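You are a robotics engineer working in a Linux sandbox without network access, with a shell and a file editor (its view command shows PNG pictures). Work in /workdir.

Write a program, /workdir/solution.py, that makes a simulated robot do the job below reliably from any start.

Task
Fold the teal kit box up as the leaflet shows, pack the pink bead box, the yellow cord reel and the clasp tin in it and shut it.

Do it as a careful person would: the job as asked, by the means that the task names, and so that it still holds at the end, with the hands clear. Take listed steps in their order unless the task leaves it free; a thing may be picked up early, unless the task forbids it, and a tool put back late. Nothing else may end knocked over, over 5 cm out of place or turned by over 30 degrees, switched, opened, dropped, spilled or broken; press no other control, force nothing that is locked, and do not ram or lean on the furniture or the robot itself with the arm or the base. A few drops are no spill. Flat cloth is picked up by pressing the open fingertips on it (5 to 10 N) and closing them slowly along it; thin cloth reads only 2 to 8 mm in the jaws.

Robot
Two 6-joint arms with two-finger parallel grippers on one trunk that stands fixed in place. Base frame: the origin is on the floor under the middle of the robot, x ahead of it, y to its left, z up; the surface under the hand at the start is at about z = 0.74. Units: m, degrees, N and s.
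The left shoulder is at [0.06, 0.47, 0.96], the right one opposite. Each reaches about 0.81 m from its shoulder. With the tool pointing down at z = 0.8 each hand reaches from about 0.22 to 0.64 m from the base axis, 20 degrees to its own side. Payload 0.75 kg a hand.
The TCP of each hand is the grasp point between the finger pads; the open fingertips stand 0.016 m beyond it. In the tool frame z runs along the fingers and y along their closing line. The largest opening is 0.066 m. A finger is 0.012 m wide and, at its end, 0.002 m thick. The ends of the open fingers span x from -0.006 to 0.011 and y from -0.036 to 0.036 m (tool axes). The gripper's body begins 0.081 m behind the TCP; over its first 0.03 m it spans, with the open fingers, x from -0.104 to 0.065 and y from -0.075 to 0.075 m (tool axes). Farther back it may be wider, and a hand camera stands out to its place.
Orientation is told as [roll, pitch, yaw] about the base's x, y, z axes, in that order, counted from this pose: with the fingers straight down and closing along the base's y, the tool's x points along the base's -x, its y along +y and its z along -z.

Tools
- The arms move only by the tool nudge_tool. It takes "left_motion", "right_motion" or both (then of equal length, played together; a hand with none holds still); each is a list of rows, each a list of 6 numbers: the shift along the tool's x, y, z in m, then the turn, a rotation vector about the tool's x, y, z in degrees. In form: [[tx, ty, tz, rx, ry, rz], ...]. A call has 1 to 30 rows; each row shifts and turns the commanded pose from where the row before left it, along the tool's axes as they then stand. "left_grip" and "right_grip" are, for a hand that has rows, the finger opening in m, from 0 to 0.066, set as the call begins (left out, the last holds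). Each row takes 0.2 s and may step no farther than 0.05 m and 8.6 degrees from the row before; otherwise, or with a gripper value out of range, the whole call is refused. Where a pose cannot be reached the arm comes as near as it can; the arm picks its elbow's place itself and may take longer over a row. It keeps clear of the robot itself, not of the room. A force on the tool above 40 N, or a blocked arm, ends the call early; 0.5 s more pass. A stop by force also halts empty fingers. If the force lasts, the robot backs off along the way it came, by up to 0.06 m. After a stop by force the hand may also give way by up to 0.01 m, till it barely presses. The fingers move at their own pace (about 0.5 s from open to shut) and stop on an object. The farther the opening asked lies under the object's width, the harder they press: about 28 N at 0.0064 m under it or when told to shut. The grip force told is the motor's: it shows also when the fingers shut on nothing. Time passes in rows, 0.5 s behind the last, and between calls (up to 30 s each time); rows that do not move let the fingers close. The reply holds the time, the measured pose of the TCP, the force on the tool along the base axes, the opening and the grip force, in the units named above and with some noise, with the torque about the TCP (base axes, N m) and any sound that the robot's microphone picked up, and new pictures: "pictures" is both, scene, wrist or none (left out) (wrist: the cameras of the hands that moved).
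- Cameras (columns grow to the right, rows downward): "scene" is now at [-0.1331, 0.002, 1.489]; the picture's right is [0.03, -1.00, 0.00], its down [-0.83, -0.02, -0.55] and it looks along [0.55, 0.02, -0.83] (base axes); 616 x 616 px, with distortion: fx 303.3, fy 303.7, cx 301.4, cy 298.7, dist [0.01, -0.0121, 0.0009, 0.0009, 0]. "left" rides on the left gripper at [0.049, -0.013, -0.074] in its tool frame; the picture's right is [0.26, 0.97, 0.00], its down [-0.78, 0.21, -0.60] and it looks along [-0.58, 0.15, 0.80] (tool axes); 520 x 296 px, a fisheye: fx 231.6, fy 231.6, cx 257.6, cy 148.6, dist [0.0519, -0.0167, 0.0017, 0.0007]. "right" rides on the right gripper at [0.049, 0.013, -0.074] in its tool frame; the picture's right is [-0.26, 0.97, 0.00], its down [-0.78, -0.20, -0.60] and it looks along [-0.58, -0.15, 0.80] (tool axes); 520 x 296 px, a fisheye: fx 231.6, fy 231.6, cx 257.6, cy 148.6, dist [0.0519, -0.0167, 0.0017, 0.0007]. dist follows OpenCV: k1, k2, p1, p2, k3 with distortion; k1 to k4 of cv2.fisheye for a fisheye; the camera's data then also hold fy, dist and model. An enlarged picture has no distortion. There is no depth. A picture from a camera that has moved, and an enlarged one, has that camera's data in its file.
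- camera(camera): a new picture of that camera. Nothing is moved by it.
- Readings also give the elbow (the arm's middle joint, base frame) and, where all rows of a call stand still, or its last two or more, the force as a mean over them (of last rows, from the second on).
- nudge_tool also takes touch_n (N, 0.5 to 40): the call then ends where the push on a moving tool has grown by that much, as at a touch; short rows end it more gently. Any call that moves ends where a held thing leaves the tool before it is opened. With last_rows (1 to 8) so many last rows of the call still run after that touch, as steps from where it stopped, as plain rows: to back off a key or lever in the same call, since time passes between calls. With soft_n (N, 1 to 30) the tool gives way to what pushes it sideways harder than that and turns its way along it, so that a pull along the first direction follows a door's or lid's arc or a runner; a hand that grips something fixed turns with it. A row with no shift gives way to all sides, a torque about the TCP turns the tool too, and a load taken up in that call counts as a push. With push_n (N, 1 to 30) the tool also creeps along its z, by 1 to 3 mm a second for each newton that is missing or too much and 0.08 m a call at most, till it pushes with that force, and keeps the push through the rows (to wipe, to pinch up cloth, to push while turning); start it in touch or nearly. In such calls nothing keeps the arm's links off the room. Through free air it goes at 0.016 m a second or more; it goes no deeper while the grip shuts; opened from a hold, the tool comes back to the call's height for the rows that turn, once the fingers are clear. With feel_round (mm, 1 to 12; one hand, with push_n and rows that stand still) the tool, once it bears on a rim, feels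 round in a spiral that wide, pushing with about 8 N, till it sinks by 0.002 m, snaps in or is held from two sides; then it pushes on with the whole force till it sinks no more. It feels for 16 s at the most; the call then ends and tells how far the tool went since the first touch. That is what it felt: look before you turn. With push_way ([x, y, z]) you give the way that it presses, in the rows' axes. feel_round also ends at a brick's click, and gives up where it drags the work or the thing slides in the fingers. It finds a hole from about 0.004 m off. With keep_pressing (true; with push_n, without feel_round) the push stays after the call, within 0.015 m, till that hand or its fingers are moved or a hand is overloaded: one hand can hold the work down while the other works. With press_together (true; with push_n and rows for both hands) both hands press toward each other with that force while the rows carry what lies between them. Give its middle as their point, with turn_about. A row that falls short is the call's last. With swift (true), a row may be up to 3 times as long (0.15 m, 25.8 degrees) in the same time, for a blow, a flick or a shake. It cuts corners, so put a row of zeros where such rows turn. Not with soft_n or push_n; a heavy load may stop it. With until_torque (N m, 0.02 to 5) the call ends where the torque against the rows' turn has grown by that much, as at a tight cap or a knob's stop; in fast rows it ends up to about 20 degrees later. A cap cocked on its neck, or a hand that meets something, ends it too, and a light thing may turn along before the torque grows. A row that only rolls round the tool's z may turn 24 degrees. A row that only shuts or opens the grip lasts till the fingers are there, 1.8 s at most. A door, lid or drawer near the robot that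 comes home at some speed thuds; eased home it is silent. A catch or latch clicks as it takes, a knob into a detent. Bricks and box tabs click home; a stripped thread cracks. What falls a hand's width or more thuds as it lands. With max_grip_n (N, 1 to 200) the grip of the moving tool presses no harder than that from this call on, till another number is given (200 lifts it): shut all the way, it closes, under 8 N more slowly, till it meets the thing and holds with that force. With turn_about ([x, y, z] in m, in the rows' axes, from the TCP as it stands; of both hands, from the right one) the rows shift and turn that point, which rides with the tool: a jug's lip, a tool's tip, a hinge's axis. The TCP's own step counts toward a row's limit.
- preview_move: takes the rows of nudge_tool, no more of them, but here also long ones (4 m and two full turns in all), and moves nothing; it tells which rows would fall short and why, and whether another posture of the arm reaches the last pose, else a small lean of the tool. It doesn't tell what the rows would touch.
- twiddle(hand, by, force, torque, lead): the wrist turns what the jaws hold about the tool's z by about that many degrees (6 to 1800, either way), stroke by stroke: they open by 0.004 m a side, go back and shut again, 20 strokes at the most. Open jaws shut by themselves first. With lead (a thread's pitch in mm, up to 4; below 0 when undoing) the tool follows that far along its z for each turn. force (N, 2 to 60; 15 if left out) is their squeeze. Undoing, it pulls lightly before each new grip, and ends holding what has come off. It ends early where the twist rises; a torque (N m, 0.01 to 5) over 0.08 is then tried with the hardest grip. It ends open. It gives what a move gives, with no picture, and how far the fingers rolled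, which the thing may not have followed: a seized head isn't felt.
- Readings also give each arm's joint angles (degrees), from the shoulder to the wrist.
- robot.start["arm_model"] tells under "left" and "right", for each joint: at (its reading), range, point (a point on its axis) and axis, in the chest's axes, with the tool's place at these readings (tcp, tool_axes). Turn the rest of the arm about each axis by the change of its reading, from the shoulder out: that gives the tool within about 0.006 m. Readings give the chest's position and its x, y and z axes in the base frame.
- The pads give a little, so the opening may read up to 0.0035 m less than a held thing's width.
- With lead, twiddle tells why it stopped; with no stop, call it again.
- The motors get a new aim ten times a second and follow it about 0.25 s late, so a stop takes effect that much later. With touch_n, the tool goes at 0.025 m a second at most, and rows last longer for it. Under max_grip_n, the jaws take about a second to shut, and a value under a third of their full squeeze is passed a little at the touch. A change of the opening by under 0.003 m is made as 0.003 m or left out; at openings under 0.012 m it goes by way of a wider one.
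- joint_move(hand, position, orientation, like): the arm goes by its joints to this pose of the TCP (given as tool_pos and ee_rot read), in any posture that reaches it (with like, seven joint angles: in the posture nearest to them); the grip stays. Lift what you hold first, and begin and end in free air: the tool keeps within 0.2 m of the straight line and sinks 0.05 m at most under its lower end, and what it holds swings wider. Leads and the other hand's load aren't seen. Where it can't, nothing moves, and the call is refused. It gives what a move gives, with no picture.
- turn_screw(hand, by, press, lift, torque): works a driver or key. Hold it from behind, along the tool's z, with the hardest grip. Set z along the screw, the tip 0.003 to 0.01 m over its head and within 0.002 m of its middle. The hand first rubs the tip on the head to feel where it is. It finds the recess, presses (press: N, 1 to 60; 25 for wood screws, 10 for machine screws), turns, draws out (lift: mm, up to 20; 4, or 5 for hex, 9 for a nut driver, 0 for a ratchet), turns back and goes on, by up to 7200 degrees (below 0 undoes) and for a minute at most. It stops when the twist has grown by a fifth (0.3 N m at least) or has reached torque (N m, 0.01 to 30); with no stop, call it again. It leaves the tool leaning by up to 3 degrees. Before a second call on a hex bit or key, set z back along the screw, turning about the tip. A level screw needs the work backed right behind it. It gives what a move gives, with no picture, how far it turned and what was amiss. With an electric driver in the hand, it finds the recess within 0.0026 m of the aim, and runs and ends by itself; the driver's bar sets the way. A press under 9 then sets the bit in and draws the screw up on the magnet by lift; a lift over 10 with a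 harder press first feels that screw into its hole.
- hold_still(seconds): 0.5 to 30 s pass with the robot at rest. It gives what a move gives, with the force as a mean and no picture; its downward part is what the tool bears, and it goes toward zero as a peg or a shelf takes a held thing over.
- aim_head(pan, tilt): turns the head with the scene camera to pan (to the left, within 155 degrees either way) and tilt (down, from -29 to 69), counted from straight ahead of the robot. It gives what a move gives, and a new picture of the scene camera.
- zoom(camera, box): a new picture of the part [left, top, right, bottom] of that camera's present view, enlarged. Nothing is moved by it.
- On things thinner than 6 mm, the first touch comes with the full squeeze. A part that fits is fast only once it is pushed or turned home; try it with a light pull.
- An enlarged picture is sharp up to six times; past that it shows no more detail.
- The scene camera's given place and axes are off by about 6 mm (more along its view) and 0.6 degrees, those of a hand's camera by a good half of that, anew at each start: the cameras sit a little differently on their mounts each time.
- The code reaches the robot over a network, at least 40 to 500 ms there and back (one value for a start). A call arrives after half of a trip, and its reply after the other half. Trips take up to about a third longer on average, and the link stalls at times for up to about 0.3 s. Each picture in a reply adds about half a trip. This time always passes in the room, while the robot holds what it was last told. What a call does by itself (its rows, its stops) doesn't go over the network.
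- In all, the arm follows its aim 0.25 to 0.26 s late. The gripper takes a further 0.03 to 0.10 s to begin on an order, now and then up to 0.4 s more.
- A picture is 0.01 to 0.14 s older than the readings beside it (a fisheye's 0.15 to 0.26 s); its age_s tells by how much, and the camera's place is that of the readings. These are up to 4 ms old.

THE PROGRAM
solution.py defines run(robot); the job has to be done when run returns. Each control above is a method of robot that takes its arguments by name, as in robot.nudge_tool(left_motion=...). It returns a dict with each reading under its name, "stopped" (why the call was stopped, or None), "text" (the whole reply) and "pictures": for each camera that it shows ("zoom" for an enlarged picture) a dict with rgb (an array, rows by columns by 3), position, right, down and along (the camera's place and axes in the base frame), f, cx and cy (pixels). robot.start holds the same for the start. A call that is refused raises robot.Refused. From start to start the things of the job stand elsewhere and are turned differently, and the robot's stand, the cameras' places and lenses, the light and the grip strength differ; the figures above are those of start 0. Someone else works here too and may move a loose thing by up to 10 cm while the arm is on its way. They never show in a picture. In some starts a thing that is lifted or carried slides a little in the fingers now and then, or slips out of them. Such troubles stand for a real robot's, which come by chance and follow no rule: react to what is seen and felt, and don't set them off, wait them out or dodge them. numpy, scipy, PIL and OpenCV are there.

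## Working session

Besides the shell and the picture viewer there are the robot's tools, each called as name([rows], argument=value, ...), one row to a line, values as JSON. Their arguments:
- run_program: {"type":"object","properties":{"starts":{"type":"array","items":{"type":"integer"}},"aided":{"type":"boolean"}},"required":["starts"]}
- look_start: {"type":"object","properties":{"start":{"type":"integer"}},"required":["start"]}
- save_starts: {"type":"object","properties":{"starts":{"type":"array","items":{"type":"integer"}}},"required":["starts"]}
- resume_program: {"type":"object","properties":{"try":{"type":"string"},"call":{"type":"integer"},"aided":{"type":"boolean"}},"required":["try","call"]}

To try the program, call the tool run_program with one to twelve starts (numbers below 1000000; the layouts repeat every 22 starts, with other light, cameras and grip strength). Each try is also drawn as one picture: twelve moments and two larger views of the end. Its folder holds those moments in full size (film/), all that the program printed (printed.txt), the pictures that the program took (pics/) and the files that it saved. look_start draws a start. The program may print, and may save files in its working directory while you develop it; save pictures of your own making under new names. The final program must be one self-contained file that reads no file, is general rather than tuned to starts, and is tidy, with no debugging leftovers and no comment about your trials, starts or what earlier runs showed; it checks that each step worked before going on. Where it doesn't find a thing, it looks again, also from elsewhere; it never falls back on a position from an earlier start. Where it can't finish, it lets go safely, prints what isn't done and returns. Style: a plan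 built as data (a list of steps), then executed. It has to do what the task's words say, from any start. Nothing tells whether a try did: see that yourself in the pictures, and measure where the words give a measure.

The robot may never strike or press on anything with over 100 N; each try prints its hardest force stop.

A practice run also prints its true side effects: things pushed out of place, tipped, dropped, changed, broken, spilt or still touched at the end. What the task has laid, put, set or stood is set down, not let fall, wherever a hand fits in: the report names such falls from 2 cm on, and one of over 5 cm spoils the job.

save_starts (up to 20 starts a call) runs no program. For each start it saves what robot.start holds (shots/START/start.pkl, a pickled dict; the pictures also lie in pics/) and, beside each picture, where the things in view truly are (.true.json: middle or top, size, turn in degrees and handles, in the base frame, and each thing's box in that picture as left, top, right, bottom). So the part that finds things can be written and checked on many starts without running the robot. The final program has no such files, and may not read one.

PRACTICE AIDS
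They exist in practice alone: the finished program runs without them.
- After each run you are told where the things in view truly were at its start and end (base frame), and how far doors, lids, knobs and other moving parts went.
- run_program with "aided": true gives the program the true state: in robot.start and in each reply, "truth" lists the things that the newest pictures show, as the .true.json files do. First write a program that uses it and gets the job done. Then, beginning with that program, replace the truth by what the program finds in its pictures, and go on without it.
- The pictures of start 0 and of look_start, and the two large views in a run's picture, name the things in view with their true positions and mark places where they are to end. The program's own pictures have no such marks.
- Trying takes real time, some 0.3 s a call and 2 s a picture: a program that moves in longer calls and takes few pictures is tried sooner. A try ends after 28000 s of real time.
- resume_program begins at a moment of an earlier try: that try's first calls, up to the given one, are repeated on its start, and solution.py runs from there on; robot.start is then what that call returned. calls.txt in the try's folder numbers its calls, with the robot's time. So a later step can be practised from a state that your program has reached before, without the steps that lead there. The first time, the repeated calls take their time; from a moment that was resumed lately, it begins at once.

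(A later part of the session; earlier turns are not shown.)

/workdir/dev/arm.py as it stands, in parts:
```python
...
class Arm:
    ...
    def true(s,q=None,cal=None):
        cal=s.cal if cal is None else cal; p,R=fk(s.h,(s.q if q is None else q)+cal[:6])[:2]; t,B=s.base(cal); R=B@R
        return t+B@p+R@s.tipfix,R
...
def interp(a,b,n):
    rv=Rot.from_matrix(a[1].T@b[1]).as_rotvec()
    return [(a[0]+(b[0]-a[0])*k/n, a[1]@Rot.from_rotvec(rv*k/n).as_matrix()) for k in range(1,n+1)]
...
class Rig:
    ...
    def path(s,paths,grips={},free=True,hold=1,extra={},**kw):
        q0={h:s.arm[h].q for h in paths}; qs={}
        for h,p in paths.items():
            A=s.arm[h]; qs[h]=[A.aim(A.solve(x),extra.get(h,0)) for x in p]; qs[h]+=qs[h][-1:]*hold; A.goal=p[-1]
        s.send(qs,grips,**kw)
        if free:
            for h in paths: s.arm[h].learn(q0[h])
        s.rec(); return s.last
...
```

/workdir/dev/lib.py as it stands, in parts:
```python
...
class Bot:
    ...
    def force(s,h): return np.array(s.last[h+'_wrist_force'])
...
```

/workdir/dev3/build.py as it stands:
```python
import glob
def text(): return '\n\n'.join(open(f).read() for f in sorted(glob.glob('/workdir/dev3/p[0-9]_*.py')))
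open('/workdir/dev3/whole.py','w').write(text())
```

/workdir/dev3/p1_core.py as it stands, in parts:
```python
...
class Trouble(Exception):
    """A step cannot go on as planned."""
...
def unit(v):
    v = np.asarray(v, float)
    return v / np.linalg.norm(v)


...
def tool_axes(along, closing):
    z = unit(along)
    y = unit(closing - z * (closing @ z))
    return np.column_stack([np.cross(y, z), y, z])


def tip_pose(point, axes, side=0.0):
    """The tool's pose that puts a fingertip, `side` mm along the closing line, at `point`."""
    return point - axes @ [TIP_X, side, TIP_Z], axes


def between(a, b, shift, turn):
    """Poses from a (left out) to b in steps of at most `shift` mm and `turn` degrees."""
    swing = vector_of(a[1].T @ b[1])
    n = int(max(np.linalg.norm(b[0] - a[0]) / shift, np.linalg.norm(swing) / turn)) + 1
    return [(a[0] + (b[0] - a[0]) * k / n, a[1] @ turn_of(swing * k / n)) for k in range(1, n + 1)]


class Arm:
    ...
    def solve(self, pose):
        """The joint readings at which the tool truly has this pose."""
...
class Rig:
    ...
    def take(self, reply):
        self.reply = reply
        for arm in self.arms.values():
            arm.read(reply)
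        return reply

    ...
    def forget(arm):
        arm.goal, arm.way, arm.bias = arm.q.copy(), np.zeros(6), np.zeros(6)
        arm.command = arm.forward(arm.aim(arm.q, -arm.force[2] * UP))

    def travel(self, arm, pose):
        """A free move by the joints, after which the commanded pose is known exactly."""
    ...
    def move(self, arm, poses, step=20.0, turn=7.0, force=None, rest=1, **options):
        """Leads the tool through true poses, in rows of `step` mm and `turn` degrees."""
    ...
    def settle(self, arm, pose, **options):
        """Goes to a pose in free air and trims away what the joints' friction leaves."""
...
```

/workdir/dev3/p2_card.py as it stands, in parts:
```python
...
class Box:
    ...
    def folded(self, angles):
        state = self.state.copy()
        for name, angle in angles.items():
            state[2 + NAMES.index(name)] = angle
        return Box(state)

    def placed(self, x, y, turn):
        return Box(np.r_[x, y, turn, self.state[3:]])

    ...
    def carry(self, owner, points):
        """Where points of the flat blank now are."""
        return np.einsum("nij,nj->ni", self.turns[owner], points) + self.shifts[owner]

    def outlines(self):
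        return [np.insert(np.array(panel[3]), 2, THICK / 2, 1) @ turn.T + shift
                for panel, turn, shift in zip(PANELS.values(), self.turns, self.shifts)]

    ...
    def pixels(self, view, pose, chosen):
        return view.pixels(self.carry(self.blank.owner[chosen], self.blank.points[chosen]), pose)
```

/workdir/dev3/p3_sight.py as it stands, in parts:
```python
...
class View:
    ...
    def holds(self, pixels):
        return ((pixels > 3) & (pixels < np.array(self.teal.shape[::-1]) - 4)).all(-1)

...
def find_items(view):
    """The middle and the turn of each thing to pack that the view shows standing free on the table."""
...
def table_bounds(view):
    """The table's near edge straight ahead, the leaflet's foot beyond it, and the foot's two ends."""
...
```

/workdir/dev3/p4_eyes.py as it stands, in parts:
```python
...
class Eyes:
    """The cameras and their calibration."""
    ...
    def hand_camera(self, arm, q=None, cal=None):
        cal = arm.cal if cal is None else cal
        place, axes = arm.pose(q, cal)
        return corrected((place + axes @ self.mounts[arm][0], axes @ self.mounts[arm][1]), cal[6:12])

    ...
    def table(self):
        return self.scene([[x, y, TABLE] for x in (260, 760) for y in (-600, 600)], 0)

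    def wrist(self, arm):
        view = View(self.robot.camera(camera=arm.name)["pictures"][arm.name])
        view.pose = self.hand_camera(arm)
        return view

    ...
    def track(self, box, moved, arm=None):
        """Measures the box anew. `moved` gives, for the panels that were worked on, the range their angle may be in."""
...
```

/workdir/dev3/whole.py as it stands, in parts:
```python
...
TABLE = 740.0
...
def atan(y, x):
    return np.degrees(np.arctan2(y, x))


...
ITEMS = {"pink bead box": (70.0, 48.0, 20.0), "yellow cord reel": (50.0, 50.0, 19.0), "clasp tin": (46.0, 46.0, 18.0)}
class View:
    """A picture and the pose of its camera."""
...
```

```bash
cd /workdir; python3 dev3/build.py; cat > tmp/t6.py <<'E'
import sys,pickle,json; sys.path.insert(0,'/workdir/dev3')
from whole import *
np.set_printoptions(precision=0,suppress=True,linewidth=200)
L={}
for s in range(22):
    st=pickle.load(open(f'shots/{s}/start.pkl','rb')); v=View(st['pictures']['scene'])
    T={t['name']:t for t in json.load(open(f'shots/{s}/pics/000_scene.true.json'))['things']}
    b=T['teal kit box']; nb=table_bounds(v); o=f"{s:2d} near {nb[0]:.0f} foot {nb[1]:.0f} {np.array(nb[2])} box {1000*np.array(b['centre'][:2])} {(b['yaw']+360)%360-180:4.0f} "
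    L[s]=dict(bounds=nb,box=[*(1000*np.array(b['centre'][:2])),b['yaw']-180],items={})
    for n in ITEMS:
        if n in T:
            c=1000*np.array(T[n]['centre'][:2]); d=c-[60,470*np.sign(c[1])]; o+=f"| {c} r={np.hypot(*d):.0f} "+(f"a={(T[n]['yaw']-atan(d[1],d[0])+90)%180-90:3.0f}" if 'bead' in n else '')
            L[s]['items'][n]=(np.r_[c,TABLE],T[n]['yaw'])
        else: o+='| ?'
    print(o)
pickle.dump(L,open('tmp/layouts.pkl','wb'))
E
python3 tmp/t6.py
```

```text
 0 near 256 foot 624 [-12. 134.] box [422.  70.]  -30 | [323. 322.] r=302 a=-90| [531. 311.] r=497 | [ 506. -431.] r=448 
 1 near 236 foot 598 [-138.  170.] box [351. -28.]  168 | [333. 405.] r=281 a= 29| [632. 269.] r=606 | [ 389. -368.] r=344 
 2 near 246 foot 578 [  0. 154.] box [380.  95.]   -3 | [360. 435.] r=302 a= -2| [619. 251.] r=600 | [ 365. -405.] r=312 
 3 near 268 foot 636 [-204.  232.] box [427.  72.]  -20 | [340. 351.] r=304 a= 21| [490. 353.] r=446 | [ 387. -326.] r=357 
 4 near 262 foot 630 [ 36. 274.] box [429.  93.]  -23 | [539. 351.] r=494 a= 76| [405. 453.] r=345 | [ 463. -356.] r=419 
 5 near 300 foot 676 [-244.  -12.] box [446. -91.]    6 | [437. 188.] r=471 a= 47| [560. 310.] r=525 | [ 508. -548.] r=455 
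 6 near 307 foot 680 [  4. 134.] box [462.  85.]   10 | [641. 409.] r=584 a= -4| [652. 222.] r=642 | [ 500. -320.] r=465 
 7 near 292 foot 666 [-140.  234.] box [493.  36.]    1 | [445. 300.] r=421 a=-73| [688. 299.] r=651 | [ 388. -459.] r=328 
 8 near 300 foot 672 [-136.  156.] box [446.  62.]    0 | [488. 357.] r=443 a= 90| [666. 228.] r=653 | [ 611. -292.] r=579 
 9 near 226 foot 582 [100. 308.] box [358. 136.]  -20 | [442. 380.] r=392 a= 86| [628. 377.] r=576 | [ 415. -223.] r=432 
10 near 254 foot 618 [  4. 180.] box [410.  66.]    5 | [426. 381.] r=377 a=-36| [558. 289.] r=530 | [ 536. -460.] r=476 
11 near 256 foot 636 [-22. 144.] box [420.   0.]   11 | [443. 270.] r=432 a=-69| [578. 316.] r=540 | [ 495. -449.] r=436 
12 near 224 foot 562 [-376.   50.] box [396. -41.]   -5 | [558. 284.] r=532 a= 78| [307. 268.] r=319 | [ 390. -469.] r=330 
13 near 252 foot 614 [-30. 254.] box [414. 115.]   -6 | [323. 427.] r=266 a=-83| [602. 328.] r=560 | [ 599. -318.] r=560 
14 near 308 foot 680 [-22. 170.] box [460.   3.]    4 | [471. 276.] r=454 a= 62| [478. 402.] r=423 | [ 425. -452.] r=365 
15 near 236 foot 592 [-274.  168.] box [404.  73.]  -17 | [309. 324.] r=289 a=-26| [504. 325.] r=467 | [ 445. -310.] r=417 
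16 near 298 foot 662 [ 18. 302.] box [452. 176.]  -15 | [551. 524.] r=494 a=-72| [632. 421.] r=574 | [ 382. -336.] r=349 
17 near 260 foot 638 [-356.   78.] box [412. -98.]   -5 | [556. 135.] r=599 a= 34| [486. 297.] r=460 | [ 529. -469.] r=469 
18 near 268 foot 640 [-52. 294.] box [399.  90.]   17 | [335. 373.] r=292 a= 40| [504. 323.] r=468 | [ 455. -309.] r=427 
19 near 212 foot 518 [-306.  120.] box [316.  27.]  -32 | [469. 272.] r=454 a= 52| [544. 190.] r=559 | [ 366. -345.] r=331 
20 near 258 foot 624 [-326.  110.] box [459. 112.]   -1 | [312. 377.] r=269 a=-16| [618. 348.] r=571 | [ 494. -376.] r=444 
21 near 304 foot 672 [ 66. 216.] box [459. 131.]  -11 | [506. 445.] r=447 a=-89| [371. 412.] r=316 | [ 588. -313.] r=551 
```

```bash
cd /workdir; cat > dev3/p5_job.py <<'E'
LEAFLET_LEAN = 18.0
HAND_POINTS = np.array([[4, -33, 16], [4, 33, 16], [-40, -78, -74], [-40, 78, -74], [25, -78, -74], [25, 78, -74],
                        [65, 0, -72], [-105, -25, -99], [-105, 25, -99], [-105, 0, -144], [0, 0, -230]], float)


def strain(arm, poses):
    """How awkward a run of poses is for an arm; infinite where it cannot be done."""
    try:
        joints = np.array([arm.solve(pose) for pose in poses])
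    except Trouble:
        return np.inf
    roll = joints[:, 5]
    return abs(roll).max() + 5 * max(0, 25 - joints[:, 4].min()) + 300 * (abs(np.diff(roll)) > 150).any()


def raised(arm, pose, height):
    """A pose with its fingertips lifted to a height, drawn toward the shoulder as far as the reach demands."""
    lift = max(0, TABLE + height - min((pose[0] + pose[1] @ [TIP_X, side, TIP_Z])[2] for side in (-33, 33)))
    for back in (0, 15, 30, 60, 100):
        above = pose[0] + lift * UP + back * unit((arm.shoulder - pose[0]) * [1, 1, 0]), pose[1]
        if strain(arm, [above]) < np.inf:
            return above
    raise Trouble(f"the {arm.name} arm cannot reach over its work")


class Job:
    """What is known of the work, and the moves that all steps share."""

    def __init__(self, robot):
        self.rig = Rig(robot)
        self.eyes = Eyes(self.rig)
        self.arms = list(self.rig.arms.values())
        self.box = Box(np.zeros(len(NAMES) + 2))
        self.near, self.foot, self.ends = None, np.inf, (0, 0)
        self.front_arm, self.back_arm = self.arms
        self.laden = None

    def headroom(self):
        return max(125, np.vstack(self.box.outlines())[:, 2].max() - TABLE + 30)

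    def room(self, pose):
        """How far a hand in this pose keeps from the leaflet."""
        x, y, z = (pose[0] + HAND_POINTS @ pose[1].T).T
        ahead = self.foot + (z - TABLE) * sin(LEAFLET_LEAN) / cos(LEAFLET_LEAN) - x
        return np.max([ahead, self.ends[0] - y, y - self.ends[1]], 0).min()

    def rise(self, arm):
        now = arm.pose(arm.goal)
        above = raised(arm, now, self.headroom())
        if above[0][2] > now[0][2] + 8:
            self.rig.move(arm, [above], step=25, rest=0)

    def hover(self, arm, pose):
        self.rise(arm)
        self.rig.travel(arm, raised(arm, pose, self.headroom()))

    def approach(self, arm, pose, grip):
        self.hover(arm, pose)
        self.rig.settle(arm, pose, grip=grip, max_grip_n=200)

    def park(self, *arms):
        for arm in arms:
            aside = np.array([330, -470 * arm.sign, 1000])
            if np.linalg.norm(arm.pose()[0] - aside) > 30:
                self.rise(arm)
                self.rig.travel(arm, (aside, DOWN_POSE))

    def let_go(self):
        """Sets down what is carried, opens both hands and takes them out of the work."""
        if self.laden:
            arm, self.laden = self.laden, None
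            place, axes = arm.pose(arm.goal)
            with contextlib.suppress(Trouble):
                self.rig.move(arm, [(place + (TABLE + 4 - arm.tip()[2]) * UP, axes)], step=8, touch_n=12)
        for arm in self.arms:
            with contextlib.suppress(Trouble):
                self.rig.forget(arm)
                self.rig.move(arm, [arm.pose()], rest=3, grip=arm.opening + 18, max_grip_n=200)
        for arm in sorted(self.arms, key=lambda arm: -arm.tip()[2]):
            with contextlib.suppress(Trouble):
                self.park(arm)

    def lookouts(self):
        """Views of the table: from the head with the arms aside, then from each hand at several places."""
        self.park(*self.arms)
        yield self.eyes.table()
        for arm in self.arms:
            for x, y, heading in ((380, 380, 0), (470, 300, 0), (400, 130, 40), (350, 330, 80)):
                lookout = np.array([x, -y * arm.sign, 1000]), rz(180 + heading * arm.sign) @ DOWN_POSE
                lookout = lookout[0], rz(180) @ lookout[1] if strain(arm, [lookout]) > 160 else lookout[1]
                if self.room(lookout) > 40:
                    self.rig.travel(arm, lookout)
                    yield self.eyes.wrist(arm)
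            self.park(arm)

    def find_box(self, turns):
        for view in self.lookouts():
            with contextlib.suppress(Trouble):
                self.box, closer = self.eyes.find_box(self.box, view, turns)
                return closer
        raise Trouble("the box is nowhere to be seen")

    def find_item(self, name):
        for view in self.lookouts():
            with contextlib.suppress(Trouble, KeyError):
                return find_items(view)[name]
        raise Trouble(f"the {name} is nowhere to be seen")

    def look(self, moved=None, arm=None):
        self.box = self.eyes.track(self.box, moved or {}, arm)

    def home(self, end=0):
        """The place and turn in which the box is best worked on: at its far (1) or near (-1) end, or between."""
        low, high = max(372, self.near + 92) + 6, self.foot - 166
        x = np.clip(395, low, high) if low < high else (high + low - end * (low - high)) / 2
        side = -self.front_arm.sign
        y = 0 if side < 0 and self.box["front wall"] > 80 else 90 * side
        return np.array([x, y, self.box.turn + (90 - 90 * side - self.box.turn + 180) % 360 - 180])

    def press(self, arm, pose, force, grip=OPEN):
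        self.approach(arm, (pose[0] + 10 * UP, pose[1]), grip)
        self.rig.move(arm, [pose], step=4, rest=0)
        self.rig.move(arm, [pose], force=-force * UP)

    def hold(self, arm, y, lean):
        """Holds the box down with two open fingertips on its middle line, the hand leaning away from the floor."""
        outward = self.box.way(0, np.sign(y))
        axes = max((tool_axes(-outward * sin(lean) - UP * cos(lean), self.box.way(way, 0)) for way in (1, -1)),
                   key=lambda axes: axes[:, 0] @ outward)
        self.press(arm, tip_pose(self.box.at(0, y, THICK), axes), 18)

    def lay(self, end=0, slack=1.0):
        """Slides the box under two fingertips till it lies at home; tells whether it had to."""
        for attempt in range(5):
            goal = self.box.placed(*self.home(end))
            if (abs(goal.state[:3] - self.box.state[:3]) < slack * np.array([8, 10, 3]) * (1 + attempt / 2)).all():
                return attempt > 0
            options = []
            for arm, lean, way in itertools.product(self.arms, (10, 20, 30, 40), (1, -1)):
                out = unit((self.box.middle - arm.shoulder) * [1, 1, 0])
                axes = tool_axes(out * sin(lean) - UP * cos(lean), way * np.cross(UP, out))
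                ends = [tip_pose(self.box.at(0, 0, THICK), axes),
                        tip_pose(goal.at(0, 0, THICK), rz(goal.turn - self.box.turn) @ axes)]
                overhead = [(place + 60 * UP, axes) for place, axes in ends]
                options.append((strain(arm, ends + overhead) + 8 * lean, arm, ends))
            _, arm, (start, finish) = min(options, key=lambda option: option[0])
            self.park(*(other for other in self.arms if other is not arm))
            self.press(arm, start, 14)
            pull = 4 * unit(finish[0] - start[0]) - 14 * UP
            self.rig.move(arm, [finish], step=6, turn=2, force=pull, rest=2)
            self.park(arm)
            self.box = self.box.placed(*(goal.state[:3]))
            self.look()
        raise Trouble("the box does not slide into place")


def survey(job):
    job.park(*job.arms)
    job.near, job.foot, job.ends = table_bounds(job.eyes.table())
    scene = job.find_box(range(0, 360, 8))
    job.front_arm, job.back_arm = sorted(job.arms, key=lambda arm: arm.sign * job.box.way(0, 1)[1])
    return scene


def viewpoints(job, arm, count):
    """Joint angles, as unlike each other as can be, at which a hand's camera sees much of the blank."""
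    edge = job.box.carry(Box.blank.owner, Box.blank.points)[::12]
    joints = []
    for x, y, lean, spin in itertools.product((330, 390, 450), range(-60, 260, 60),
                                              ((0, 0), (32, 0), (-32, 0), (0, 32), (0, -32)), range(0, 360, 45)):
        pose = tip_pose(np.array([x, -y * arm.sign, TABLE + 95]), rx(lean[0]) @ ry(lean[1]) @ rz(spin) @ DOWN_POSE)
        if strain(arm, [pose]) > 150 or job.room(pose) < 70 or (pose[0] + HAND_POINTS @ pose[1].T)[:, 0].min() < 220:
            continue
        q, lens = arm.solve(pose), job.eyes.lenses[arm]
        camera = job.eyes.hand_camera(arm, q)
        seen = lens.holds(lens.pixels(edge, camera)) & (np.linalg.norm(edge - camera[0], axis=1) < 330)
        if q[1] < 58 and q[2] > 30 and q[4] > 22 and abs(q[3]) < 100 and seen.mean() > 0.4:
            joints.append(q)
    if not joints:
        raise Trouble(f"the {arm.name} hand cannot see the blank")
    chosen = joints[:1]
    for _ in range(count - 1):
        gaps = np.linalg.norm((np.array(joints)[:, None] - chosen) * [2, 2, 1.5, 1, 1.2, 0.6], axis=2).min(1)
        chosen.append(joints[np.argmax(gaps)])
    return sorted(chosen, key=lambda q: q[5])


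def calibrate(job):
    """Finds the blank, then measures the arms and cameras against it."""
    scene, shots = survey(job), []
    for arm in job.arms:
        for q in viewpoints(job, arm, 14):
            job.rig.travel(arm, arm.pose(q))
            shots.append((arm, arm.q, job.eyes.wrist(arm)))
        job.park(arm)
    before, _ = job.eyes.find_box(job.box, job.eyes.table(), job.box.turn + np.arange(-40, 41, 8))
    if (abs(before.state[:3] - job.box.state[:3]) > [3, 3, 1]).any():
        raise Trouble("the blank moved while it was being measured")
    job.box, fits = job.eyes.calibrate(job.box, scene, shots)
    if np.percentile(fits, 25) < 0.3:
        raise Trouble("the pictures of the blank do not agree")
    job.near, job.foot, job.ends = table_bounds(job.eyes.table())
E
cat > dev3/p6_fold.py <<'E'
class Plane:
    """Poses of a hand whose fingers close across a crease.

    Each is told by the inner fingertip's place (out from the crease, up from the table),
    the hand's lean toward the box, and the opening."""

    def __init__(self, job, arm, origin, outward, leans):
        self.job, self.arm, self.origin, self.outward = job, arm, origin, outward
        self.flip = min((1, -1), key=lambda flip: strain(arm, [self.pose(0, 0, lean, 60, flip) for lean in leans]))

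    def pose(self, out, up, lean, width=0.0, flip=None):
        flip = flip or self.flip
        axes = tool_axes(self.outward * sin(lean) - UP * cos(lean), -flip * self.outward)
        return tip_pose(self.origin + self.outward * out + UP * up, axes, flip * width / 2)

    def go(self, *points, **options):
        self.job.rig.move(self.arm, [self.pose(*point) for point in points], **options)


def along(*legs):
    """The end of a chain of (length, angle) legs that starts at a crease, out from it and up from the table."""
    return np.array([0, THICK / 2]) + sum(length * np.array([cos(angle), sin(angle)]) for length, angle in legs)


def on_inner_wall(wall, top, inner, reach, off=1.5):
    return along((WALL, wall), (TOP, wall + top), (reach, wall + top + inner), (off, wall + top + inner - 90))


def on_lid(wall, lid, reach, off=1.5):
    return along((SIDE, wall), (reach, wall + lid), (off, wall + lid - 90))


def on_flap(lid, flap, reach, off):
    return along((SIDE, 90), (LID, 90 - lid), (reach, 90 - lid - flap), (off, 180 - lid - flap))


def planted_at(length, angle):
    """Where the inner fingertip stands so that the outer one just clears a panel's edge."""
    return np.clip(length * cos(angle) + 1.5 * sin(angle) + 5 - OPEN, -length, -4)


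def stroke_legs(length, angle, start, lean, peak):
    """The legs of one stroke at a crease: (lean, opening) pairs, how far to squeeze past them, and how hard."""
    planted, depth = planted_at(length, angle), max(0, length * sin(angle) - 3)
    last_depth = min(depth, length + planted * sin(lean) - 2.5)

    def width(now):
        sunk = depth + (last_depth - depth) * now / lean
        rise = -planted * sin(now) + 1.5 * cos(now) + sunk
        return np.sqrt(max(length**2 - rise**2, 0)) - planted * cos(now) - 1.5 * sin(now) - 0.12 * sunk

    if angle < 31:
        leans = np.linspace(start, lean, int((lean - start) / (3.5 if angle < 18 else 4.7)) + 1)[1:]
        closing = [(start, opening) for opening in np.linspace(OPEN, width(0) - 2, 4)]
        return [(closing + [(now, width(now) - 2) for now in leans], 5 if angle < 18 else 7, 7)]
    legs = [([(now, width(now)) for now in lean * np.linspace(first, last, 5)[1:]], 2, 10)
            for first, last in ((0, 0.4), (0.4, 0.75), (0.75, 1))]
    left = 180 - (peak if angle > 58 else 90 + lean)
    final = (1.5 - 1.5 * cos(left) - planted * sin(left)) / sin(lean + left)
    openings = np.linspace(width(lean), final, int(max(width(lean) - final, 0) / 11) + 2)
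    return legs + [([(lean, (wide + narrow) / 2), (lean, narrow)], 1, 30 if angle > 58 else 12)
                   for wide, narrow in zip(openings, openings[1:])]


def stroke(job, plane, length, angle, start, lean, peak, homing):
    """One fingertip holds the card down while the other levers the panel over; the panel springs part way back."""
    arm, planted, push = plane.arm, planted_at(length, angle), 19 if angle < 31 else 17
    job.rig.settle(arm, plane.pose(planted, 10, start, OPEN), grip=OPEN)
    plane.go((planted, THICK, start, OPEN), step=3, rest=0)
    plane.go((planted, THICK, start, OPEN), force=-push * UP, rest=0)
    if np.linalg.norm(homing) > 6:
        homing = homing * min(1, 20 / np.linalg.norm(homing))
        plane.origin = plane.origin + np.r_[homing, 0]
        job.box = job.box.placed(*(job.box.middle[:2] + homing), job.box.turn)
        plane.go((planted, THICK, start, OPEN), force=-push * UP, step=6, rest=0)
    for points, squeeze, hardest in stroke_legs(length, angle, start, lean, peak):
        down = -UP @ plane.pose(0, 0, points[len(points) // 2][0])[1]
        plane.go(*[(planted, THICK, *point) for point in points], force=-push * UP, rest=0, push_n=push,
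                 push_way=down.tolist(), grip=points[-1][1] - squeeze, max_grip_n=hardest)
        if arm.opening > points[-1][1] + 6:
            break
    light, first = push + 13 - max(13, arm.force[2]), min(OPEN, arm.opening + 4)
    for opening in np.linspace(first, OPEN, int((73 - first) / 9) + 1):
        plane.go((planted, THICK, lean, opening), force=-light * UP, grip=opening, rest=0)
        light -= 0.6 * np.clip(arm.force[2] - 11, -3, 8)
    clear = max(25, length * sin(min(90, angle + 30)) + 15)
    plane.go((planted, 12, lean, OPEN), (planted, clear, lean, OPEN), grip=OPEN, rest=0)


def crease(job, panel, role, place, length, enough, peak=160, first_lean=23):
    """Bends a panel, stroke by stroke, till it rests at `enough` degrees or more."""
    arm, outward = getattr(job, role), PANELS[panel][2]
    tilts = itertools.cycle((-3, -4.2, -2, -5))
    job.park(*(other for other in job.arms if other is not arm))
    job.look({panel: (0, 100)})

    def plane():
        return Plane(job, arm, job.box.at(*place, 0), job.box.way(*outward), (0, 20, 45))

    def look_from_above(highest):
        job.rig.travel(arm, plane().pose(planted_at(length, job.box[panel]), 75, 0, OPEN))
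        job.look({panel: (0, min(highest, 100))}, arm)

    for count in range(9):
        if job.box[panel] >= enough:
            return
        if job.lay(outward[0], 2.5 if count else 1) or not count:
            job.hover(arm, plane().pose(planted_at(length, job.box[panel]), 75, 0, OPEN))
            look_from_above(job.box[panel] + 10)
        angle = max(job.box[panel], 0)
        lean = first_lean if angle < 3 else 42 if angle <= 58 else 38
        homing = (job.home(outward[0]) - job.box.state[:3])[:2] * (angle >= 4.5)
        stroke(job, plane(), length, angle, next(tilts) if angle < 4.5 else 0, lean, peak, homing)
        look_from_above(angle + 55)
    raise Trouble(f"the {panel} springs back to {job.box[panel]:.0f} degrees")


def fold_ear(job, arm, ear):
    """Sweeps an ear round, low down, then squeezes it flat against its side so that it stays in."""
    box, (side, _, (_, end), _) = job.box, PANELS[ear]
    way, slope = PANELS[side][2][0], box[side]
    high = 51 * sin(slope) - 12.5
    root, inset = HALF + (high - 1.5) * cos(slope) / sin(slope), (high - 14) * cos(slope) / sin(slope)

    def flipped(flip, inward, outward, up, width, yaw=0):
        frame = box.axes @ rz(-way * end * yaw)
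        axes = tool_axes(frame @ [0, -end * sin(30), -cos(30)], frame @ [-way * flip, 0, 0])
        return tip_pose(box.at(way * (root - inward), end * (83.2 + outward), up), axes, flip * width / 2)

    best = min((1, -1), key=lambda flip: strain(arm, [flipped(flip, 0, 38, high, 66), flipped(flip, 38, -38, high, 66)]))
    pose = functools.partial(flipped, best)

    def low(angle, behind=0):
        behind += np.interp(angle, [0, 50, 90], [1, 6, 7])
        reach, yaw = np.interp(angle, [0, 90], [47, 38]), np.interp(angle, [30, 90], [0, 20])
        return pose(reach * sin(angle) - behind * cos(angle) + 30 * cos(yaw) + inset,
                    reach * cos(angle) + behind * sin(angle) + 30 * sin(yaw), 14, 30, yaw)

    def upper(angle, behind):
        return pose(38 * sin(angle) - behind * cos(angle), 38 * cos(angle) + behind * sin(angle), high, 54)

    first = np.clip(box[ear], 0, 80)
    job.approach(arm, low(first, 17 + inset), 30)
    job.rig.move(arm, [low(angle) for angle in np.linspace(first, 100, 6)], step=9, rest=0)
    job.rig.move(arm, [pose(50, 11, high - 12, 30, 14), pose(40, 8, high, 30)], step=9, rest=0)
    job.rig.move(arm, [upper(90, 7), upper(90, 7), upper(105, 6), upper(120, 5)], step=8, grip=54, rest=0)
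    for width, outward in ((40, -20), (26, -30), (15, -36)):
        job.rig.move(arm, [pose(width - 1.5, outward, high, width)], grip=width, step=6)
    for width, outward in ((28, -27), (41, -14), (54, 4)):
        job.rig.move(arm, [pose(width - 1.5, outward, high, width)], grip=width, step=8, rest=0)
    job.rig.move(arm, [pose(46, 8, high, 54), pose(46, 8, 100, 54)])


def fold_ears(job, end, role, holder, y, lean):
    arm, ears = getattr(job, role), [f"{side} {end} ear" for side in ENDS.values()]
    for ear in ears:
        job.look({ear: (-3, 100)})
    job.lay(1, 1.5)
    job.park(arm)
    job.hold(getattr(job, holder), y, lean)
    job.look()
    for ear in ears * 2:
        if job.box[ear] < 78:
            fold_ear(job, arm, ear)
            job.look({ear: (0, 100), PANELS[ear][0]: (72, 90)}, arm)
    job.park(arm, getattr(job, holder))
    if min(job.box[ear] for ear in ears) < 78:
        raise Trouble(f"a {end} ear does not stay in")


def brace(job, arm):
    """Grips the near side and holds it upright, as a stop for the front wall."""
    box = job.box
    axes = max((tool_axes(box.way(0, sin(25), -cos(25)), box.way(way, 0)) for way in (1, -1)),
               key=lambda axes: axes[:, 0] @ box.way(0, 1))
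    slope = box["near side"]
    leaning, upright = (tip_pose(box.at(-x, -42, 36), axes) for x in (HALF + 36 * cos(slope) / sin(slope), HALF - 3))
    job.approach(arm, leaning, 30)
    job.rig.move(arm, [leaning] * 3, grip=0)
    job.rig.move(arm, [leaning], force=-14 * UP, rest=0)
    job.rig.move(arm, [upright], step=4, force=-14 * UP)
    job.look({"near side": (84, 96)})


def front_plane(job):
    return Plane(job, job.front_arm, job.box.at(0, HALF, 0), job.box.way(0, 1), (0, -20, -38))


def lift_front(job):
    """Swings the front wall up from under the inner wall's edge, and lets it spring back half way."""
    plane = front_plane(job)
    up = (12, 8, 14), (22, 13, 24), (36, 16, 28), (50, 19, 31), (64, 21, 33), (77, 23, 35), (89, 25, 37)
    back = (76, 20, 32), (62, 15, 25), (48, 10, 18), (36, 4, 10)
    job.approach(plane.arm, plane.pose(122, 14, -38), 0)
    plane.go((120, 4, -38), step=4)
    plane.go((107, 5, -38), *[(*on_inner_wall(*angles, 43), -38) for angles in up], step=9)
    plane.go(*[(*on_inner_wall(*angles, 43), -38) for angles in back], step=12)
    job.box = job.box.folded({"wall top": 8})
    job.look({"front wall": (0, 60), "inner wall": (9, 24)}, plane.arm)
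    if job.box["front wall"] < 30:
        raise Trouble("the front wall did not come up")


def lock_front(job):
    """Stands the front wall up, rolls the inner wall over the ears and pushes its tabs home; tells whether they clicked."""
    plane, now = front_plane(job), [job.box[name] for name in ("front wall", "wall top", "inner wall")]
    ready = plane.pose(*on_inner_wall(*now, 11, 22), -38, 30)
    if np.linalg.norm(plane.arm.pose()[0] - ready[0]) > 80:
        job.hover(plane.arm, ready)
    job.rig.settle(plane.arm, ready, grip=30)
    standing = [np.maximum(now, angles) for angles in (now, (60, 13, 18), (75, 15, 19), (91, 22, 24))]
    plane.go(*[(*on_inner_wall(*angles, 11), -38, 30) for angles in standing], step=7)
    for top, inner, reach in ((45, 28, 11), (70, 30, 12), (88, 34, 14)):
        angles = np.maximum(now, (91, top, inner))
        push = 8 * (UP * cos(angles.sum()) - plane.outward * sin(angles.sum()))
        plane.go((*on_inner_wall(*angles, reach), -38, 30), step=3, force=push)
    for top, inner, reach, lean, outer in ((80, 48, 24, -22, 8), (84, 52, 34, -6, 4), (88, 54, 42, 10, 5)):
        out, up = on_inner_wall(90, top, inner, reach)
        width = (outer - out) / cos(lean)
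        plane.go((out, up, lean, width), grip=width, step=4, turn=4)
    for width in (30, 23, 17, 11):
        plane.go((4 - width * cos(10), 18 - width * sin(10), 10, width), grip=width, step=3)
    clicks = job.rig.clicks
    plane.go(*[(-7, 16, 10, 11)] * 3, grip=0)
    plane.go(*[(-9, 16, -3, 11)] * 3, grip=0, turn=3)
    plane.go(*[(-9, 12, -3, 11)] * 3, force=-20 * UP, grip=0, max_grip_n=10)
    plane.go(*[(-14, 16, 0, 21)] * 2, grip=21)
    plane.go((-36, 14, 0, OPEN), (-36, 100, 0, OPEN), grip=OPEN)
    return job.rig.clicks > clicks


def roll_front(job):
    if job.box["inner wall"] < 80:
        job.lay(0, 1.5)
        job.park(job.front_arm)
        brace(job, job.back_arm)
        if job.box["front wall"] < 30:
            lift_front(job)
        lock_front(job)
        job.rig.move(job.back_arm, [job.back_arm.pose(job.back_arm.goal)] * 3, grip=25, force=-8 * UP)
        job.park(*job.arms)
    upright = {f"{end} {part}": 90 for end in ENDS.values() for part in ("side", "front ear")}
    job.box = job.box.folded({**upright, "wall top": 83, "inner wall": 96})
    job.look({"front wall": (39, 93)})
    if job.box["front wall"] < 82:
        job.box = job.box.folded({"wall top": 52, "inner wall": 40})
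        job.look({"far side": (75, 90), "near side": (75, 90)})
        job.look({"front wall": (30, 75), "inner wall": (9, 70)})
        raise Trouble("the inner wall's tabs did not take")


def lid_plane(job):
    return Plane(job, job.back_arm, job.box.at(0, -HALF, 0), job.box.way(0, -1), (0, -20, -48))


def lift_by_wing(job):
    """Lifts the lid by its near wing till the back wall's crease leaves room for a finger under it."""
    arm, box = job.back_arm, job.box
    origin, outward = box.at(-82 - 26 * cos(box["near wing"]), -HALF, 0), box.way(0, -1)

    def flipped(flip, angle, up=0):
        out, high = on_lid(0.9 * angle, 0.1 * angle, 64, -26)
        lean = 0.4 * angle - 10
        axes = tool_axes(outward * sin(lean) - UP * cos(lean), box.way(flip, 0))
        return tip_pose(origin + outward * out + UP * (high + up), axes)

    pose = functools.partial(flipped, min((1, -1), key=lambda flip: strain(arm, [flipped(flip, 0), flipped(flip, 50)])))
    job.approach(arm, pose(0), 26)
    job.rig.move(arm, [pose(0)] * 4, grip=0, max_grip_n=10)
    job.rig.move(arm, [pose(angle) for angle in (5, 10, 25, 30, 47, 52)], step=8)
    job.rig.move(arm, [pose(angle) for angle in (40, 30, 22)], step=10)
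    job.rig.move(arm, [pose(22)] * 3, grip=26)
    job.rig.move(arm, [pose(22, 50)])
    job.look({"back wall": (0, 24)}, arm)


def sweep_reach(angle):
    return np.interp(angle, [20, 70, 102], [151, 146, 122])


def stand_lid_up(job, plane):
    """Goes under the lid with a closed finger and swings it up till the back wall stands."""
    wall, lid = job.box["back wall"], job.box["lid"]
    job.approach(plane.arm, plane.pose(*on_lid(wall, lid, 188, 22), -48), 0)
    plane.go((*on_lid(wall, lid, 152, 22), -48))
    bent = max(lid, 0) + 8
    plane.go(*[(*on_lid(angle, bent, sweep_reach(angle + bent)), -48) for angle in np.linspace(wall - 3, 92, 9)], step=15)


def raise_back(job):
    job.look({"back wall": (0, 45)})
    if job.box["back wall"] > 22:
        return
    job.lay(0, 2)
    job.park(job.back_arm)
    job.hold(job.front_arm, 10, 25)
    job.look()
    if job.box["back wall"] < 8:
        lift_by_wing(job)
    if job.box["back wall"] < 8:
        raise Trouble("the lid does not stay off the table")
    plane = lid_plane(job)
    stand_lid_up(job, plane)
    plane.go(*[(*on_lid(angle, 0, sweep_reach(angle)), -48) for angle in (85, 75, 65, 55, 45, 35, 22)])
    plane.go((*on_lid(22, 0, 190), -48))
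    job.box = job.box.folded({"back wall": 33})
    job.park(*job.arms)
    job.look({"back wall": (0, 45)})
    if job.box["back wall"] <= 22:
        raise Trouble("the back wall did not come up")


def is_shut(job):
    job.look({"back wall": (15, 93), "lid": (-3, 96)})
    return job.box["back wall"] > 82 and job.box["back wall"] + job.box["lid"] > 176


def shut(job):
    """One finger brings the lid over while the other steadies the box, then tucks the flap in behind the front wall."""
    if is_shut(job):
        return
    front, arm = front_plane(job), job.front_arm
    job.press(arm, front.pose(-2, 56, -30), 14, 0)
    job.look()
    lid = lid_plane(job)
    stand_lid_up(job, lid)
    lid.go(*[(*on_lid(90, angle, reach), np.interp(angle, [20, 70], [-48, -35]))
             for angle, reach in ((20, 110), (30, 90), (40, 75), (48, 65)) if angle > job.box["lid"]], step=8)
    flap = Plane(job, arm, job.box.at(0, -HALF, 0), job.box.way(0, 1), (0, -20, -45))
    front.go((48, 66, -30), rest=0)
    lid.go((*on_lid(90, 66, 65), -35), step=8, force=-2 * UP)
    flap.go((*on_flap(66, job.box["flap"], 30, 20), -45))
    for angle in np.linspace(job.box["flap"], 106, 3):
        flap.go((*on_flap(66, angle, 31, 3), -45), step=5)
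    for angle, reach in ((71, 31), (75, 27), (79, 20)):
        lid.go((*on_lid(90, angle, 65), -35), step=8, force=-2 * UP)
        flap.go((*on_flap(angle, 104, reach, 3), -45), step=5)
    flap.go((HALF + 100, 72, -45), (HALF + 140, 100, -45))
    for angle, push in ((84, 4), (90, 8), (92, 15)):
        lid.go((*on_lid(90, angle, 65), -35), step=4, force=-push * UP)
    lid.go((*on_lid(90, 90, 65, 60), -35), step=8)
    job.park(*job.arms)
    job.rig.take(job.rig.robot.hold_still(seconds=3))
    if not is_shut(job):
        raise Trouble("the lid does not stay shut")
E
```

```text
(no output)
```

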